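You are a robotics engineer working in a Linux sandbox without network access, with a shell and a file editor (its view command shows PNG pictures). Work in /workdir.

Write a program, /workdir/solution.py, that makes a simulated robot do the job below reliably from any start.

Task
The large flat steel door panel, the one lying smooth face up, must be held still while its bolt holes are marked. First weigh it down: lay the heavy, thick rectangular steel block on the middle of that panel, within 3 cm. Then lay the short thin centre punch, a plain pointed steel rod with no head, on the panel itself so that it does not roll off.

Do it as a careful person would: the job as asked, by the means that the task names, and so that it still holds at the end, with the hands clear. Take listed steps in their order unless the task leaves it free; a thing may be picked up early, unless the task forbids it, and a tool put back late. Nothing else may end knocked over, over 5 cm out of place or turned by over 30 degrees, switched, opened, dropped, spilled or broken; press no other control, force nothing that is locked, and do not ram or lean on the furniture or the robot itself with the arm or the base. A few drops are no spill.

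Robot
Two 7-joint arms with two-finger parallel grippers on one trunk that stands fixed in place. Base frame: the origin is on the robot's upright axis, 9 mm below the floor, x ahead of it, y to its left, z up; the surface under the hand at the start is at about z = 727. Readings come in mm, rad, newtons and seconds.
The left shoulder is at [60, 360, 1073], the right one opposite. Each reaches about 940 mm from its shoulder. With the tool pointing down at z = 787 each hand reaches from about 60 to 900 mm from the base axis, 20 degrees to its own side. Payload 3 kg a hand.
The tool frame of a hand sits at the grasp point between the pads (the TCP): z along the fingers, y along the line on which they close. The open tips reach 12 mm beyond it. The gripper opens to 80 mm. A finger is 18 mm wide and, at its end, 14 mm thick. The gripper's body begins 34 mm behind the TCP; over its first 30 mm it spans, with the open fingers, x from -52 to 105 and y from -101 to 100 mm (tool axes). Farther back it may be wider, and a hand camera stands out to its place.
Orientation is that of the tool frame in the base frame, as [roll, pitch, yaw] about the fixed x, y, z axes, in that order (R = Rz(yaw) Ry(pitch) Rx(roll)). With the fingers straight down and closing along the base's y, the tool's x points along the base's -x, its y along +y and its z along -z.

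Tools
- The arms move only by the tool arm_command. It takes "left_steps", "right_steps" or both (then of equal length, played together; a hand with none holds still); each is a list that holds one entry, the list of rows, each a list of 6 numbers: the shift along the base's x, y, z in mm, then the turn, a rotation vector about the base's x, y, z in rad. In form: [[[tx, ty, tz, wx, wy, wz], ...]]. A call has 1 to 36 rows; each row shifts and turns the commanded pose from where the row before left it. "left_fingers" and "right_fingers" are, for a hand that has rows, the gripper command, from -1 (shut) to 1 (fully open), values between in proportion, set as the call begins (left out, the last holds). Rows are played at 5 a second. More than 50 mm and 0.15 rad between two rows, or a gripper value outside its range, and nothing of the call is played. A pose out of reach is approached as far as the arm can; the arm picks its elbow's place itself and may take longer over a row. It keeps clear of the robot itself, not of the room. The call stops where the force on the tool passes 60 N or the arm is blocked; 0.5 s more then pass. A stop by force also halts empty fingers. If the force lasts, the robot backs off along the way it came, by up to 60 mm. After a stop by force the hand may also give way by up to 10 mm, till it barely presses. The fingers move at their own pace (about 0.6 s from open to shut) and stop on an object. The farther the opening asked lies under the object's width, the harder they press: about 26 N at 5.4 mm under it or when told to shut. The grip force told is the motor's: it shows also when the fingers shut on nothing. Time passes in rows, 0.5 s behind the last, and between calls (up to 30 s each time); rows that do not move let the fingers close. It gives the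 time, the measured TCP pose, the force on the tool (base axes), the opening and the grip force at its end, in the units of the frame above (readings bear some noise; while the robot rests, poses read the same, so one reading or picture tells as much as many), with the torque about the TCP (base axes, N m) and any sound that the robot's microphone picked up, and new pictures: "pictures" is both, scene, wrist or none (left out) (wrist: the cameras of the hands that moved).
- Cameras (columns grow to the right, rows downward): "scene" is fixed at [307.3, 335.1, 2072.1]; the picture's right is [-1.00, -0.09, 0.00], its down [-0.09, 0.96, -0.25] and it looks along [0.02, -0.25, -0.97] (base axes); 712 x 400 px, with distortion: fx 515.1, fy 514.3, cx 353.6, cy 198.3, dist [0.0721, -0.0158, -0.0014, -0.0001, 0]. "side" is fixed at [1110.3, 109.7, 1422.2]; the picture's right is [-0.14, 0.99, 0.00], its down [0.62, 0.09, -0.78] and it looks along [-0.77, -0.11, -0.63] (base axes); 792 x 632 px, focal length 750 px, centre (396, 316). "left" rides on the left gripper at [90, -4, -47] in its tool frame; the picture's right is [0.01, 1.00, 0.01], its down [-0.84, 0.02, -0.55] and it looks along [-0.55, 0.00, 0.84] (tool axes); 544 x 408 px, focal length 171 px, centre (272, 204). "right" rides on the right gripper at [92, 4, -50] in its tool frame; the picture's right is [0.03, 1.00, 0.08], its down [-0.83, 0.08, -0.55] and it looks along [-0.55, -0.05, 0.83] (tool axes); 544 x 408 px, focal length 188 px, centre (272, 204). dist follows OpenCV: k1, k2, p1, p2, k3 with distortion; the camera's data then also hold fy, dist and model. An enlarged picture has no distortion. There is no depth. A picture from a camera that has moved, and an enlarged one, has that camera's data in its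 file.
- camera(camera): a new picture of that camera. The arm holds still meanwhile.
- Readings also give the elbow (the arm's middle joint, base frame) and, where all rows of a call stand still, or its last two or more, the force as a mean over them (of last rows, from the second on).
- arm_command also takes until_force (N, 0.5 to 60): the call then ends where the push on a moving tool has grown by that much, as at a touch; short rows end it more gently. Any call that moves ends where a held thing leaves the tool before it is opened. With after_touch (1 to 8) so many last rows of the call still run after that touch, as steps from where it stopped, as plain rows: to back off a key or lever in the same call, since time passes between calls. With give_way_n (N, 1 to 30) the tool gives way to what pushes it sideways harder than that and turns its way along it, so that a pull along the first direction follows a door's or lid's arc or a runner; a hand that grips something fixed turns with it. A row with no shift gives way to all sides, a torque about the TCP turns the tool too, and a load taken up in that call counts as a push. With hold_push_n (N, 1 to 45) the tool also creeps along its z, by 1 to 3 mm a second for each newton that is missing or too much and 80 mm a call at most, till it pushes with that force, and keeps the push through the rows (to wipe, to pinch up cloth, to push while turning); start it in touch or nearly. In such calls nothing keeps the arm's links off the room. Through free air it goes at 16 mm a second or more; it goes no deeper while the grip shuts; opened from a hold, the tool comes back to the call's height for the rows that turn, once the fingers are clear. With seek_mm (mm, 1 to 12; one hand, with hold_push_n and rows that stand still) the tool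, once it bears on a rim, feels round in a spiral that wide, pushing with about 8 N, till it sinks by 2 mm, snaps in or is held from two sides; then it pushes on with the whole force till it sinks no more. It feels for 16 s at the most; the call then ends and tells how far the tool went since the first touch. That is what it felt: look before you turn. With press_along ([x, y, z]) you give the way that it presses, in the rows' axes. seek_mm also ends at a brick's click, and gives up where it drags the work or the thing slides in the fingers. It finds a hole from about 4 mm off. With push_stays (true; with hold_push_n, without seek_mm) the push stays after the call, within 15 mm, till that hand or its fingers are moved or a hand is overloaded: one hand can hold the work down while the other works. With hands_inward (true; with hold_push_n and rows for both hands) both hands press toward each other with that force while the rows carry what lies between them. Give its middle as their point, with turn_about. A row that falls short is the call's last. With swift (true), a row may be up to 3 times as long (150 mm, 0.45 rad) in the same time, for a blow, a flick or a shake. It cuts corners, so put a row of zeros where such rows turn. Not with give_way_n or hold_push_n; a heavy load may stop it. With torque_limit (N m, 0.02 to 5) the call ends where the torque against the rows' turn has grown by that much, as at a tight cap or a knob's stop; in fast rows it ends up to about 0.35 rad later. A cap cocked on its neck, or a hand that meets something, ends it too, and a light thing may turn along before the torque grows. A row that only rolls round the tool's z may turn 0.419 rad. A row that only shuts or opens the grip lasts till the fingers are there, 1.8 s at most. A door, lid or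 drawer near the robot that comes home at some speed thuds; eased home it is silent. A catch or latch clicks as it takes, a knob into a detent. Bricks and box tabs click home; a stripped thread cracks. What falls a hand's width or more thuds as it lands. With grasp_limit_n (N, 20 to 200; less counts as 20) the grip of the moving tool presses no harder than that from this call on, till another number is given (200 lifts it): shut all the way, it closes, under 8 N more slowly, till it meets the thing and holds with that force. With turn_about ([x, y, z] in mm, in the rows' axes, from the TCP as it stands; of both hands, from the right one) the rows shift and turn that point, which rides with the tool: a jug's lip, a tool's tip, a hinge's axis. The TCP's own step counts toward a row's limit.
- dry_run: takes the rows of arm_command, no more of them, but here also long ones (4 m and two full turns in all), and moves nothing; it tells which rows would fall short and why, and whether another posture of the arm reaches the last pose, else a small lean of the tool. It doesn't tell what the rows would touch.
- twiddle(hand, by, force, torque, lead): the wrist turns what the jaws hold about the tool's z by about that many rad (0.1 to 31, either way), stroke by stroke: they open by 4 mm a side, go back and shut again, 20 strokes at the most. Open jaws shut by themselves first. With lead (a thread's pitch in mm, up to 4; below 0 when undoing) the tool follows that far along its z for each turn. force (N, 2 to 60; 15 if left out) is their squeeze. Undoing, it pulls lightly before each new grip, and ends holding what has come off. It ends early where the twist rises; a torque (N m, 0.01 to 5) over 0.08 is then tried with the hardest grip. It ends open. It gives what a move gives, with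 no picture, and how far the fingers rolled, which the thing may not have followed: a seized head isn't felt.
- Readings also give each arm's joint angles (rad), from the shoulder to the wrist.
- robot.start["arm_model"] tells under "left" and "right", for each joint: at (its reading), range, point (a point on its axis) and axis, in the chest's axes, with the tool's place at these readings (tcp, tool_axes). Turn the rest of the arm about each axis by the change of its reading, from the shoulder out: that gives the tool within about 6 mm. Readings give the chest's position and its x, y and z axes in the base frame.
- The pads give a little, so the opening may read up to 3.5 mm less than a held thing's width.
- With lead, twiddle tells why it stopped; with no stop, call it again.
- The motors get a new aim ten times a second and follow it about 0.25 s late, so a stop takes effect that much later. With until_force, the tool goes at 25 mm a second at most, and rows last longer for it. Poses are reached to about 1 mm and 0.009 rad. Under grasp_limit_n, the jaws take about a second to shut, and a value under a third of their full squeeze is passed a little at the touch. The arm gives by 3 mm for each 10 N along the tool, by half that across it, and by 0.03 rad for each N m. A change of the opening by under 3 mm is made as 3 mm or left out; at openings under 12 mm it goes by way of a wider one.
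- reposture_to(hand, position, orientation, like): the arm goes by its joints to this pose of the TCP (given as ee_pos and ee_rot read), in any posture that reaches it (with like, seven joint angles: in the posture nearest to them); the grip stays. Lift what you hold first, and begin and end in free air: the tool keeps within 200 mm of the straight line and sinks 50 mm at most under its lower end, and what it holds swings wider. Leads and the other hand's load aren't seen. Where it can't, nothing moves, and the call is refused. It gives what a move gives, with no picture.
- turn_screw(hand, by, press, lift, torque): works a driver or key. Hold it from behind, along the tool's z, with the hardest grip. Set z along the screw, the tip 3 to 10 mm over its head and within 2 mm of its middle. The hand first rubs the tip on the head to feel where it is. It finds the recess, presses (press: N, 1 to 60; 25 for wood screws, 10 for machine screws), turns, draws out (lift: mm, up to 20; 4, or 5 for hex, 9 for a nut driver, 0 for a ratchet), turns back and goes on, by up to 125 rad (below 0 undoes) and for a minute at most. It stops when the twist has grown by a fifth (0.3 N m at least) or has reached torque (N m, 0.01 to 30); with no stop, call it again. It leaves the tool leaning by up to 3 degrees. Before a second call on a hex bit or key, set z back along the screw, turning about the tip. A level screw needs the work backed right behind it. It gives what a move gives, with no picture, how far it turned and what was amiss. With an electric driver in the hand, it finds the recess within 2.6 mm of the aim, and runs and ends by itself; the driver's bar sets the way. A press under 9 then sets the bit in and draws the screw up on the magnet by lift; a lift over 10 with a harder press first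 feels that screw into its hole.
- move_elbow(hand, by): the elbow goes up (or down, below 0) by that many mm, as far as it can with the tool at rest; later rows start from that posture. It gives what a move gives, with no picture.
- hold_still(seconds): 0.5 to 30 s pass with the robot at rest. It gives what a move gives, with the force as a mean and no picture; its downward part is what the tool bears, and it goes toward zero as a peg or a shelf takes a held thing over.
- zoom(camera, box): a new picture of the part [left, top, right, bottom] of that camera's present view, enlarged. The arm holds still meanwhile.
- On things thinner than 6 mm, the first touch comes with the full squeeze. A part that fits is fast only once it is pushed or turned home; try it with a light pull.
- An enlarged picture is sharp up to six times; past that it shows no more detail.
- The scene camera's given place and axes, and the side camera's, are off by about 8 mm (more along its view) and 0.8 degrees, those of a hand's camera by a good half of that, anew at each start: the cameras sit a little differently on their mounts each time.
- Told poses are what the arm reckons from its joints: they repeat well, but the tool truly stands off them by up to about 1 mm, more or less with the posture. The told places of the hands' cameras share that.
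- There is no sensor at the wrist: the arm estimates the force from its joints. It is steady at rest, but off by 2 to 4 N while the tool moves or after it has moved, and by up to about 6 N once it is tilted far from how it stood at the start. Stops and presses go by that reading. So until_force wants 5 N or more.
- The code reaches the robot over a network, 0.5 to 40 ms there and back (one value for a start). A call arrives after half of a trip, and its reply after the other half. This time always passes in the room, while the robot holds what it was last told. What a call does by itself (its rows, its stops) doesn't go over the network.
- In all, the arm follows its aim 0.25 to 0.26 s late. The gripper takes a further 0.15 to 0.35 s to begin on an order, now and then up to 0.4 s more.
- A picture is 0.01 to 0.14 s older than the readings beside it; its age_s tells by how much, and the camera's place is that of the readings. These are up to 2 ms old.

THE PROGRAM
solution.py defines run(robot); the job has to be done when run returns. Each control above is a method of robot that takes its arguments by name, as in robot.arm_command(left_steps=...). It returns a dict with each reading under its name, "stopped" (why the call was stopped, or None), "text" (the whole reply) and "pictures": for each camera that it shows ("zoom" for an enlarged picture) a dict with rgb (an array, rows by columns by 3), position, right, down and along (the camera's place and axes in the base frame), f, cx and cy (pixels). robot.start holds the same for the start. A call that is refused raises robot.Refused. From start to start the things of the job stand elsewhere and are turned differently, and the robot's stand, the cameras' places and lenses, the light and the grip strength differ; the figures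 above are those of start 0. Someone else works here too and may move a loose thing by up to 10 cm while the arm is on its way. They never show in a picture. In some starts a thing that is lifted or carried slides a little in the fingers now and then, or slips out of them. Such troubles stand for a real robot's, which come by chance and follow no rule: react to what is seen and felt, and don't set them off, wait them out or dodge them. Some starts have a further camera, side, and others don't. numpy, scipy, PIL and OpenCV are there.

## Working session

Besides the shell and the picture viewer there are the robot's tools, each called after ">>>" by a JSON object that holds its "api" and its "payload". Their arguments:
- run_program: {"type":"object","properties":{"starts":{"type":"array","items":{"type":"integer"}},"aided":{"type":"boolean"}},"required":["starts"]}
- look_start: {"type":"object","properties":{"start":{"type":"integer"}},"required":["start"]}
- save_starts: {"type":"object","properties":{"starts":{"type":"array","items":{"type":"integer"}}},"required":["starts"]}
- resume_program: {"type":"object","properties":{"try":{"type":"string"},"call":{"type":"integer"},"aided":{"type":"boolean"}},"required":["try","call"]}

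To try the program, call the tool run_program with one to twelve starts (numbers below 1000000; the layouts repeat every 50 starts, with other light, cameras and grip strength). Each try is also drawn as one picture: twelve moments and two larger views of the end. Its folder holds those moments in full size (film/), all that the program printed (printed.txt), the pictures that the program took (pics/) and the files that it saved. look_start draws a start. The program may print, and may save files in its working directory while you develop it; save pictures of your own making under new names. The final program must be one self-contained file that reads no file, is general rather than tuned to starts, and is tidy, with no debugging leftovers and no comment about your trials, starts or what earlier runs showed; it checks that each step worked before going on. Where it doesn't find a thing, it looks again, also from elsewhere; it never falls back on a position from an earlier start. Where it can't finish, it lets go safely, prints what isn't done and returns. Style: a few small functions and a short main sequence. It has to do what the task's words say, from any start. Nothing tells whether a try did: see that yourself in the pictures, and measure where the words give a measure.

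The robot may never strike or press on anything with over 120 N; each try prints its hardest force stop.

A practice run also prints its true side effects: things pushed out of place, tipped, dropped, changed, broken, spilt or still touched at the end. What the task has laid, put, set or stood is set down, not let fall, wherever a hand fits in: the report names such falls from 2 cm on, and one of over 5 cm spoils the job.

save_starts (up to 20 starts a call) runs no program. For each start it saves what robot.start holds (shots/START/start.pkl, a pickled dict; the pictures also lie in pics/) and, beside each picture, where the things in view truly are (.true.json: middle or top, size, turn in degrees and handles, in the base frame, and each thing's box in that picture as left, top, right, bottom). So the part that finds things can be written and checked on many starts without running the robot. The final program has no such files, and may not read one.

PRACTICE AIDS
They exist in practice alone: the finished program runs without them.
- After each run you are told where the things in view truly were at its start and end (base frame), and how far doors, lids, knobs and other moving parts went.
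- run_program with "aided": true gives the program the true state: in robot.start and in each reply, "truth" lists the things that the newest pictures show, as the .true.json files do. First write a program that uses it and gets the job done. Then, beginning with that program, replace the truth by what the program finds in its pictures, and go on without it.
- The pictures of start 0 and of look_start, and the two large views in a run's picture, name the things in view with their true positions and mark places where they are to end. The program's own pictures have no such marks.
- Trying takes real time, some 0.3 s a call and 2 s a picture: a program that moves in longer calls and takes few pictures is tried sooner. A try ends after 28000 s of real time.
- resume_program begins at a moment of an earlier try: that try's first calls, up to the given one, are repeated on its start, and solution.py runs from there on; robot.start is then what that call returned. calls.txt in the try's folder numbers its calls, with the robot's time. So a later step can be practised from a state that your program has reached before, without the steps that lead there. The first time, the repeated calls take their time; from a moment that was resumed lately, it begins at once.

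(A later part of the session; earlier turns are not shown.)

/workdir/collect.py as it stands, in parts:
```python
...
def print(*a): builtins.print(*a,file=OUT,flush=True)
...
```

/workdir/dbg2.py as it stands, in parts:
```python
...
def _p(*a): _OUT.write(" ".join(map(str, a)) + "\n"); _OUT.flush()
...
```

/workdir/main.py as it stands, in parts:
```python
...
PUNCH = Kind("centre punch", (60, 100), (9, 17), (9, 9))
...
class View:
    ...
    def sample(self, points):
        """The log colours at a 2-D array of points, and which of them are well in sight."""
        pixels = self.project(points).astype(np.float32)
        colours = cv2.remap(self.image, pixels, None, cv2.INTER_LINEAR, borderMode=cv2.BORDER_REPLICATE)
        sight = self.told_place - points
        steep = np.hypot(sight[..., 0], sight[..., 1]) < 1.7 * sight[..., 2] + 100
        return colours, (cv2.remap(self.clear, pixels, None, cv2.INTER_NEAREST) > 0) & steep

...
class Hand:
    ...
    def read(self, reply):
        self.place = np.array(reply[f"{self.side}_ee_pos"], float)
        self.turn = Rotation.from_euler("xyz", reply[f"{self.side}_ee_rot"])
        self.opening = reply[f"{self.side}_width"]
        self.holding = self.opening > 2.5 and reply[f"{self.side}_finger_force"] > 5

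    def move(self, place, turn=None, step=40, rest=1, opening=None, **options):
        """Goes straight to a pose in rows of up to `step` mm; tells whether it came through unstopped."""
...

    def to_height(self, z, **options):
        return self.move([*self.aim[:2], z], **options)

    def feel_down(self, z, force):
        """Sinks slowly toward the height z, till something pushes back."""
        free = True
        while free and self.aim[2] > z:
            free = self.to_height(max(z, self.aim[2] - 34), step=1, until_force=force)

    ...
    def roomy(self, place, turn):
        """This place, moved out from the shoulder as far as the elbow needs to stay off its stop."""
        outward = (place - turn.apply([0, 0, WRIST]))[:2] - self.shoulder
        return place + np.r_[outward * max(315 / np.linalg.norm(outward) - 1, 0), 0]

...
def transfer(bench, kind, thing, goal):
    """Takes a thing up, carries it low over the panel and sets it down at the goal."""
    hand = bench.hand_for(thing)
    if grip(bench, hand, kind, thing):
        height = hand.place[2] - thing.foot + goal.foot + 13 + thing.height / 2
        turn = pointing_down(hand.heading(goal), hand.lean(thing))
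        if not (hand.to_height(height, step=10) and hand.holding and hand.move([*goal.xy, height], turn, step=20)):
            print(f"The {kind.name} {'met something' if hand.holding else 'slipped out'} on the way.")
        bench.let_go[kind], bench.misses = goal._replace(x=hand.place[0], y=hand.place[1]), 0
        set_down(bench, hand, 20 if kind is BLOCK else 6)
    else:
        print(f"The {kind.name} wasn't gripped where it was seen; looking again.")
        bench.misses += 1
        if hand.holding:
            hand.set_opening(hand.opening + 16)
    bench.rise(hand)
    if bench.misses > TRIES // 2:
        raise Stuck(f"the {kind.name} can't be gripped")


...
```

```bash
cd /workdir && python3 - <<'E'
s=open('main.py').read()
def rep(a,b):
    global s
    assert s.count(a)==1,a
    s=s.replace(a,b)
rep('''        if not (hand.to_height(height, step=10) and hand.holding and hand.move([*goal.xy, height], turn, step=20)):
''','''        lifted = hand.move(hand.roomy([*thing.xy, height], hand.aim_turn), step=10) and hand.holding
        if not (lifted and hand.move([*goal.xy, height], turn, step=20)):
''')
rep('''    def to_height(self, z, **options):
        return self.move([*self.aim[:2], z], **options)

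''','')
rep("free = self.to_height(max(z, self.aim[2] - 34), step=1,","free = self.move([*self.aim[:2], max(z, self.aim[2] - 34)], step=1,")
assert 'to_height' not in s
open('main.py','w').write(s)
E
cat > near.py <<'E'


# ---- rehearsal: the first carry leaves the punch 100 mm nearer to the robot ----
_tr = transfer
_n = [0]
def transfer(bench, kind, thing, goal):
    if kind is not PUNCH or _n[0]:
        return _tr(bench, kind, thing, goal)
    _tr(bench, kind, thing, thing._replace(x=max(thing.x - 100, 320)))
    if bench.misses == 0:
        _n[0] = 1
        h = bench.hands[0]
        h.read(h.robot.reposture_to(hand="right", position=[420, -400, bench.z + 220], orientation=h.aim_turn.as_euler("xyz").tolist(), like=[0, 0, 0, 2.6, 0, 0.7, -1.6]))
        h.aim, h.aim_turn = h.place, h.turn
        _p("RIM")
        bench.let_go.pop(kind)
E
cat main.py dbg2.py near.py > solution.py
```

```text
(no output)
```

>>> {"api": "run_program", "payload": {"starts": [71,41], "aided": true}}

```text
start 71: the program ran to its end; ended at 199 s after 101 calls; force stops 0; side effects: none; picture: runs/022_start71/film.png
truly, at the start (base frame, mm): steel backing bar middle [410.0, 395.0, 834.0], turned 1.0 degrees; steel cabinet door panel middle [491.0, -52.0, 836.0], turned -96.0 degrees; centre punch middle [423.0, -400.0, 824.0], turned -13.0 degrees; old punched disc middle [612.0, 248.0, 820.0], turned -6.0 degrees; punched disc middle [606.0, 260.0, 820.0], turned -26.0 degrees; punched disc middle [659.0, 277.0, 820.0], turned -45.0 degrees; punched disc middle [645.0, 288.0, 820.0], turned -51.0 degrees; punched disc middle [573.0, 252.0, 820.0], turned -42.0 degrees; punched disc middle [592.0, 293.0, 820.0], turned 161.0 degrees; punched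 disc middle [664.0, 299.0, 820.0], turned -48.0 degrees; punched disc middle [605.0, 302.0, 820.0], turned -26.0 degrees; punched disc middle [555.0, 231.0, 820.0], turned -50.0 degrees; old punched disc middle [578.0, 290.0, 820.0], turned -79.0 degrees; old punched disc middle [593.0, 304.0, 820.0], turned -62.0 degrees; old punched disc middle [628.0, 315.0, 820.0], turned -128.0 degrees; old punched disc middle [554.0, 260.0, 820.0], turned 59.0 degrees
truly, at the end (base frame, mm): steel backing bar middle [489.0, -49.0, 867.0], turned -6.0 degrees; steel cabinet door panel middle [491.0, -52.0, 836.0], turned -96.0 degrees; centre punch middle [477.0, -182.0, 857.0], turned -6.0 degrees; sheet offcut middle [499.0, -649.0, 825.0], turned -104.0 degrees; black hinge middle [465.0, -659.0, 823.0], turned -152.0 degrees; hinge leaf middle [446.0, -671.0, 826.0], turned to 0.0 degrees (shut 0.0, open -180.0); black hinge middle [449.0, -672.0, 824.0], turned -117.0 degrees; hinge leaf middle [475.0, -676.0, 826.0], turned to -16.9 degrees (shut 0.0, open -180.0); hinge leaf middle [511.0, -664.0, 823.0], turned to 0.0 degrees (shut 0.0, open -180.0); hinge leaf middle [410.0, -686.0, 831.0], turned to -87.7 degrees (shut 0.0, open -180.0); black hinge middle [476.0, -677.0, 821.0], turned -154.0 degrees; hinge leaf middle [510.0, -686.0, 832.0], turned to 0.0 degrees (shut 0.0, open -180.0); black hinge middle [395.0, -679.0, 826.0], turned -153.0 degrees; black hinge middle [407.0, -679.0, 821.0], turned -156.0 degrees; hinge leaf middle [397.0, -681.0, 824.0], turned to 0.0 degrees (shut 0.0, open -180.0); black hinge middle [511.0, -688.0, 830.0], turned -146.0 degrees
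truly, parts that move: front bolt guide slides from 30 (shut) to 88 (open) mm: 43 at the start, 30.1 to 48.3 on the way, 30.1 at the end; hinge leaf turns from 0 (shut) to -180 (open) degrees: 0 at the start, -58.5 to 0 on the way, -58.5 at the end; hinge leaf turns from 0 (shut) to -180 (open) degrees: 0 at the start, 0 to 0 on the way, 0 at the end; hinge leaf turns from 0 (shut) to -180 (open) degrees: -58.5 at the start, -58.5 to -58.5 on the way, -58.5 at the end; left drawer slides from 0 (shut) to 343 (open) mm: 25.5 at the start, 25.5 to 25.5 on the way, 25.5 at the end; rear bolt guide slides from -88 (shut) to -22 (open) mm: -75 at the start, -75 to -75 on the way, -75 at the end; hinge leaf turns from 0 (shut) to -180 (open) degrees: 0 at the start, 0 to 0 on the way, 0 at the end; hinge leaf turns from 0 (shut) to -180 (open) degrees: -16.9 at the start, -16.9 to -16.9 on the way, -16.9 at the end
Done.

start 41: the program ran to its end; ended at 207 s after 103 calls; force stops 0; side effects: none; picture: runs/022_start41/film.png
truly, at the start (base frame, mm): steel backing bar middle [370.0, 452.0, 756.0], turned 8.0 degrees; steel cabinet door panel middle [465.0, -98.0, 759.0], turned -94.0 degrees; centre punch middle [420.0, -411.0, 747.0], turned -5.0 degrees; punched disc middle [499.0, 199.0, 744.0], turned -76.0 degrees; punched disc middle [516.0, 250.0, 744.0], turned -78.0 degrees; punched disc middle [509.0, 260.0, 744.0], turned -52.0 degrees; old punched disc middle [474.0, 229.0, 744.0], turned -45.0 degrees; old punched disc middle [487.0, 273.0, 744.0], turned -75.0 degrees; old punched disc middle [518.0, 317.0, 744.0], turned -56.0 degrees; old punched disc middle [429.0, 223.0, 744.0], turned -21.0 degrees; ball-pein hammer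 middle [606.0, -473.0, 755.0], turned 35.0 degrees; hole punch middle [724.0, -164.0, 751.0], turned -55.0 degrees; spare bolt guide middle [644.0, -496.0, 748.0], turned 1.0 degrees; pencil stub middle [760.0, -321.0, 746.0], turned 163.0 degrees; short door panel middle [808.0, 441.0, 850.0], turned -90.0 degrees; short door panel middle [798.0, 414.0, 808.0], turned -88.0 degrees
truly, at the end (base frame, mm): steel backing bar middle [466.0, -98.0, 787.0], turned -4.0 degrees; steel cabinet door panel middle [465.0, -98.0, 759.0], turned -94.0 degrees; centre punch middle [456.0, -217.0, 778.0], turned -4.0 degrees; sheet offcut middle [484.0, -644.0, 748.0], turned -102.0 degrees; front bolt guide middle [641.0, -568.0, 789.0], slid to 39.4 (shut 28.0, open 81.0); small tin middle [375.0, 665.0, 772.0], turned -94.0 degrees; spare bolt guide middle [635.0, -625.0, 802.0], turned -74.0 degrees; black hinge middle [455.0, -654.0, 747.0], turned -151.0 degrees; hinge leaf middle [438.0, -667.0, 750.0], turned to 0.0 degrees (shut 0.0, open -180.0); hinge leaf middle [464.0, -670.0, 749.0], turned to -18.1 degrees (shut 0.0, open -180.0); black hinge middle [440.0, -668.0, 748.0], turned -116.0 degrees; hinge leaf middle [497.0, -658.0, 747.0], turned to 0.0 degrees (shut 0.0, open -180.0); hinge leaf middle [497.0, -679.0, 757.0], turned to 0.0 degrees (shut 0.0, open -180.0); rivet snap middle [579.0, -631.0, 757.0], turned 144.0 degrees; black hinge middle [498.0, -660.0, 744.0], turned -134.0 degrees; black hinge middle [498.0, -682.0, 755.0], turned -143.0 degrees
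truly, parts that move: front bolt guide slides from 28 (shut) to 81 (open) mm: 39.4 at the start, 27.6 to 80.1 on the way, 39.4 at the end; rear bolt guide slides from -81 (shut) to -20 (open) mm: -68.7 at the start, -68.7 to -56.9 on the way, -68.7 at the end; hinge leaf turns from 0 (shut) to -180 (open) degrees: 0 at the start, 0 to 0 on the way, 0 at the end; left drawer slides from 0 (shut) to 314 (open) mm: 0 at the start, 0 to 0 on the way, 0 at the end; kitchen scale tare button slides from 0 (shut) to 2 (open) mm: -0 at the start, -0 to -0 on the way, -0 at the end; hinge leaf turns from 0 (shut) to -180 (open) degrees: 0 at the start, 0 to 0 on the way, 0 at the end; hinge leaf turns from 0 (shut) to -180 (open) degrees: 0 at the start, 0 to 0 on the way, 0 at the end; hinge leaf turns from 0 (shut) to -180 (open) degrees: 0 at the start, 0 to 0 on the way, 0 at the end
Done.
```

```bash
cd /workdir && cp main.py solution.py; for d in runs/022_*; do echo $d; awk '/RIM/{p=1} p' $d/out.txt | grep " r t " | sed -E 's/ NOTE.*/ SHORT/; s/ t [0-9.]+ d [^}]*\} at / /; s/ F \[.* Q / /' | cut -c1-110 | head -17; done
```

```text
runs/022_start41
#65 r [481.4, -392.6, 932.1] [-0.019, -0.138, -0.059, 2.637, -0.012, 0.641, -1.571] w 79.9 0.2 
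#67 r [420.3, -408.4, 913.2] [-0.051, -0.258, -0.093, 2.831, -0.04, 0.565, -1.606] w 79.9 0.0 
#69 r [481.2, -392.0, 1002.5] [-0.016, -0.284, -0.061, 2.571, -0.021, 0.855, -1.562] w 79.9 0.1 
#71 r [420.3, -408.5, 982.1] [-0.047, -0.442, -0.094, 2.772, -0.052, 0.81, -1.595] w 79.9 0.1 
#73 r [435.6, -469.2, 933.1] [-0.34, -0.23, 0.059, 2.735, 0.024, 0.635, -0.229] w 79.9 0.0 
#75 r [419.7, -408.8, 913.0] [-0.262, -0.262, 0.141, 2.834, 0.068, 0.565, -0.112] w 79.9 0.1 
#77 r [366.9, -420.4, 913.2] [-0.037, -0.431, -0.209, 2.979, -0.079, 0.593, -1.693] w 79.9 0.1 
#78 r [318.9, -409.3, 798.7] [-1.546, -0.503, 1.775, 2.964, 1.489, 0.534, -2.738] w 33.3 0.0 
#79 r [319.4, -409.4, 763.9] [-1.775, -0.63, 2.051, 2.889, 1.714, 0.595, -2.892] w 33.3 0.1 
#80 r [318.9, -409.3, 755.8] [-1.803, -0.665, 2.093, 2.873, 1.756, 0.614, -2.915] w 33.3 0.1 STOP stopped in r
#81 r [318.9, -409.3, 755.8] [-1.803, -0.665, 2.093, 2.873, 1.758, 0.614, -2.915] w 6.6 50.3 
#82 r [367.8, -420.0, 808.8] [-1.653, -0.59, 1.782, 2.841, 1.368, 0.63, -2.672] w 6.6 50.4 
#83 r [455.1, -214.1, 808.3] [-1.445, -0.693, 1.97, 2.541, 1.264, 0.703, -2.025] w 6.6 50.3 
#84 r [456.0, -214.7, 786.5] [-1.517, -0.735, 2.058, 2.515, 1.339, 0.691, -2.072] w 6.6 49.5 STOP stopped in r
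#85 r [456.0, -214.7, 786.5] [-1.517, -0.735, 2.058, 2.515, 1.339, 0.691, -2.072] w 22.6 0.1 
#86 r [455.7, -214.6, 912.5] [-1.061, -0.648, 1.471, 2.587, 0.963, 0.88, -1.838] w 22.6 0.1 
#87 r [516.4, -198.6, 967.7] [-1.208, -0.672, 1.491, 2.354, 0.806, 1.028, -1.723] w 79.6 0.0 
runs/022_start71
#63 r [486.3, -391.5, 1009.9] [-0.037, -0.281, -0.035, 2.545, -0.023, 0.878, -1.389] w 79.7 0.0 
#65 r [422.7, -396.6, 990.2] [-0.049, -0.452, -0.051, 2.756, -0.04, 0.838, -1.401] w 79.7 0.0 
#67 r [486.3, -391.3, 1080.6] [-0.026, -0.37, -0.042, 2.435, -0.024, 1.079, -1.388] w 79.7 0.0 
#69 r [423.1, -396.9, 1059.8] [-0.038, -0.56, -0.056, 2.646, -0.042, 1.056, -1.398] w 79.7 0.0 
#71 r [428.4, -459.2, 1010.8] [-0.405, -0.433, 0.141, 2.676, 0.079, 0.901, -0.084] w 79.7 0.1 
#73 r [422.4, -396.6, 990.9] [-0.321, -0.463, 0.23, 2.751, 0.138, 0.85, 0.033] w 79.7 0.0 
#75 r [370.8, -400.4, 991.2] [-0.044, -0.651, -0.08, 2.897, -0.099, 0.899, -1.384] w 79.7 0.0 
#76 r [322.7, -394.5, 876.0] [-1.038, -1.038, 1.361, 3.033, 1.272, 1.044, -2.243] w 33.3 0.1 
#77 r [322.4, -395.0, 841.3] [-1.148, -0.948, 1.543, 3.012, 1.421, 0.935, -2.311] w 33.3 0.1 
#78 r [323.0, -394.5, 832.1] [-1.187, -0.925, 1.595, 3.0, 1.461, 0.906, -2.332] w 33.3 0.1 STOP stopped in row
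#79 r [323.0, -394.5, 832.1] [-1.187, -0.925, 1.595, 3.0, 1.461, 0.906, -2.332] w 7.3 57.5 
#80 r [371.4, -401.0, 884.7] [-1.236, -0.984, 1.407, 2.882, 1.22, 1.026, -2.262] w 7.3 58.6 
#81 r [476.7, -178.6, 884.9] [-1.194, -1.004, 1.639, 2.438, 1.197, 1.107, -1.852] w 7.3 57.3 
#82 r [476.7, -178.5, 865.3] [-1.223, -1.023, 1.695, 2.435, 1.246, 1.086, -1.871] w 7.3 58.0 STOP stopped in r
#83 r [476.7, -178.5, 865.3] [-1.223, -1.023, 1.695, 2.435, 1.246, 1.086, -1.871] w 23.2 0.0 
#84 r [476.0, -179.1, 989.9] [-1.077, -1.0, 1.349, 2.393, 0.997, 1.297, -1.785] w 23.2 0.1 
#85 r [538.4, -164.3, 1044.8] [-1.26, -0.923, 1.372, 2.14, 0.916, 1.375, -1.737] w 79.7 0.0 
```

```bash
cd /workdir && cmp main.py solution.py && md5sum solution.py && awk 'length>120' solution.py; wc -l solution.py; python3 -m pyflakes solution.py 2>&1 | head -3; python3 -c "
import random;random.seed(20270105);s=random.sample(range(200,999999),24);print(s,[x%50 for x in s])"
```

```text
26d7b3ff555dfdafe3e3496cadfad460  solution.py
656 solution.py
python3.13: No module named pyflakes
[729428, 677250, 856795, 520689, 778981, 645895, 541204, 746633, 260018, 485779, 434831, 556358, 44439, 885695, 655669, 618405, 23600, 512579, 713242, 759227, 674945, 714581, 662404, 586424] [28, 0, 45, 39, 31, 45, 4, 33, 18, 29, 31, 8, 39, 45, 19, 5, 0, 29, 42, 27, 45, 31, 4, 24]
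```

>>> {"api": "run_program", "payload": {"starts": [49,73]}}

```text
start 49: the program ran to its end; ended at 172 s after 89 calls; force stops 0; side effects: none; picture: runs/023_start49/film.png
truly, at the start (base frame, mm): steel backing bar middle [435.0, 590.0, 830.0], turned 8.0 degrees; steel cabinet door panel middle [509.0, 22.0, 833.0], turned -83.0 degrees; centre punch middle [511.0, -336.0, 820.0], turned 4.0 degrees; old punched disc middle [578.0, 352.0, 816.0], turned -21.0 degrees; old punched disc middle [541.0, 375.0, 816.0], turned -67.0 degrees; punched disc middle [551.0, 387.0, 816.0], turned -8.0 degrees; punched disc middle [533.0, 384.0, 816.0], turned 173.0 degrees; old punched disc middle [520.0, 378.0, 817.0], turned -67.0 degrees; punched disc middle [544.0, 397.0, 816.0], turned -14.0 degrees; old punched disc middle [532.0, 396.0, 816.0], turned -50.0 degrees; old punched disc middle [510.0, 388.0, 816.0], turned -19.0 degrees; ball-pein hammer middle [741.0, -354.0, 829.0], turned 46.0 degrees; punched disc middle [515.0, 401.0, 816.0], turned -12.0 degrees; old punched disc middle [473.0, 329.0, 816.0], turned -49.0 degrees; old punched disc middle [497.0, 386.0, 816.0], turned -45.0 degrees; old punched disc middle [527.0, 412.0, 816.0], turned -17.0 degrees
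truly, at the end (base frame, mm): steel backing bar middle [508.0, 22.0, 864.0], turned 7.0 degrees; steel cabinet door panel middle [509.0, 22.0, 833.0], turned -83.0 degrees; centre punch middle [526.0, -111.0, 854.0], turned -173.0 degrees; hinge leaf middle [538.0, -637.0, 828.0], turned to 0.0 degrees (shut 0.0, open -180.0); black hinge middle [552.0, -641.0, 832.0], turned -14.0 degrees; black hinge middle [553.0, -619.0, 823.0], turned -145.0 degrees; hinge leaf middle [521.0, -647.0, 824.0], turned to 0.0 degrees (shut 0.0, open -180.0); hinge leaf middle [551.0, -644.0, 832.0], turned to 0.0 degrees (shut 0.0, open -180.0); hinge leaf middle [566.0, -623.0, 828.0], turned to -87.2 degrees (shut 0.0, open -180.0); black hinge middle [523.0, -648.0, 822.0], turned -132.0 degrees; black hinge middle [502.0, -666.0, 825.0], turned -44.0 degrees; hinge leaf middle [509.0, -660.0, 821.0], turned to -58.8 degrees (shut 0.0, open -180.0); hinge leaf middle [599.0, -600.0, 823.0], turned to 0.0 degrees (shut 0.0, open -180.0); black hinge middle [615.0, -583.0, 819.0], turned -140.0 degrees; old punched disc middle [541.0, 375.0, 816.0], turned -67.0 degrees; hinge leaf middle [572.0, -651.0, 820.0], turned to 0.0 degrees (shut 0.0, open -180.0)
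truly, parts that move: hinge leaf turns from 0 (shut) to -180 (open) degrees: 0 at the start, 0 to 0 on the way, 0 at the end; hinge leaf turns from 0 (shut) to -180 (open) degrees: -17.6 at the start, -17.6 to -17.6 on the way, -17.6 at the end; hinge leaf turns from 0 (shut) to -180 (open) degrees: 0 at the start, 0 to 0 on the way, 0 at the end; front bolt guide slides from 30 (shut) to 89 (open) mm: 43.5 at the start, 30.5 to 48.8 on the way, 43.5 at the end; hinge leaf turns from 0 (shut) to -180 (open) degrees: -87.2 at the start, -87.2 to -87.2 on the way, -87.2 at the end; hinge leaf turns from 0 (shut) to -180 (open) degrees: 0 at the start, 0 to 0 on the way, 0 at the end; hinge leaf turns from 0 (shut) to -180 (open) degrees: 0 at the start, 0 to 0 on the way, 0 at the end; hinge leaf turns from 0 (shut) to -180 (open) degrees: 0 at the start, 0 to 0 on the way, 0 at the end
The centre punch slipped out on the way.
Done.

start 73: the program ran to its end; ended at 154 s after 79 calls; force stops 0; side effects: none; picture: runs/023_start73/film.png
truly, at the start (base frame, mm): steel backing bar middle [535.0, 485.0, 741.0], turned -11.0 degrees; steel cabinet door panel middle [506.0, -49.0, 744.0], turned -93.0 degrees; centre punch middle [468.0, -354.0, 733.0], turned 0.0 degrees; punched disc middle [597.0, 295.0, 729.0], turned -53.0 degrees; punched disc middle [595.0, 285.0, 729.0], turned -64.0 degrees; punched disc middle [631.0, 261.0, 729.0], turned -49.0 degrees; punched disc middle [594.0, 273.0, 729.0], turned -24.0 degrees; punched disc middle [596.0, 305.0, 729.0], turned -88.0 degrees; punched disc middle [647.0, 272.0, 729.0], turned -46.0 degrees; punched disc middle [586.0, 301.0, 729.0], turned -64.0 degrees; old punched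 disc middle [582.0, 289.0, 729.0], turned -27.0 degrees; old punched disc middle [583.0, 274.0, 729.0], turned 120.0 degrees; old punched disc middle [592.0, 316.0, 729.0], turned -26.0 degrees; punched disc middle [643.0, 252.0, 729.0], turned -43.0 degrees; punched disc middle [583.0, 264.0, 729.0], turned -17.0 degrees; old punched disc middle [598.0, 325.0, 729.0], turned -70.0 degrees
truly, at the end (base frame, mm): steel backing bar middle [506.0, -50.0, 771.0], turned -3.0 degrees; steel cabinet door panel middle [506.0, -49.0, 744.0], turned -93.0 degrees; centre punch middle [500.0, -167.0, 763.0], turned -3.0 degrees; hinge leaf middle [456.0, -623.0, 739.0], turned to -86.7 degrees (shut 0.0, open -180.0); hinge leaf middle [489.0, -608.0, 735.0], turned to 0.0 degrees (shut 0.0, open -180.0); black hinge middle [445.0, -618.0, 736.0], turned -155.0 degrees; black hinge middle [442.0, -637.0, 744.0], turned -23.0 degrees; black hinge middle [506.0, -595.0, 732.0], turned -150.0 degrees; black hinge middle [491.0, -608.0, 733.0], turned -115.0 degrees; hinge leaf middle [430.0, -631.0, 740.0], turned to 0.0 degrees (shut 0.0, open -180.0); hinge leaf middle [440.0, -639.0, 744.0], turned to 0.0 degrees (shut 0.0, open -180.0); black hinge middle [432.0, -632.0, 738.0], turned -140.0 degrees; black hinge middle [453.0, -616.0, 730.0], turned -155.0 degrees; sheet offcut middle [534.0, -585.0, 734.0], turned -101.0 degrees; hinge leaf middle [515.0, -610.0, 735.0], turned to -16.6 degrees (shut 0.0, open -180.0); hinge leaf middle [413.0, -637.0, 737.0], turned to 0.0 degrees (shut 0.0, open -180.0)
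truly, parts that move: front bolt guide slides from 27 (shut) to 79 (open) mm: 38.6 at the start, 27.1 to 43.4 on the way, 27.3 at the end; hinge leaf turns from 0 (shut) to -180 (open) degrees: 0 at the start, 0 to 0 on the way, 0 at the end; hinge leaf turns from 0 (shut) to -180 (open) degrees: 0 at the start, 0 to 0 on the way, 0 at the end; hinge leaf turns from 0 (shut) to -180 (open) degrees: -16.6 at the start, -16.6 to -16.6 on the way, -16.6 at the end; hinge leaf turns from 0 (shut) to -180 (open) degrees: 0 at the start, 0 to 0 on the way, 0 at the end; hinge leaf turns from 0 (shut) to -180 (open) degrees: -86.7 at the start, -86.7 to -86.7 on the way, -86.7 at the end; hinge leaf turns from 0 (shut) to -180 (open) degrees: 0 at the start, 0 to 0 on the way, 0 at the end; hinge leaf turns from 0 (shut) to -180 (open) degrees: -86.7 at the start, -86.7 to -86.7 on the way, -86.7 at the end
Done.
```

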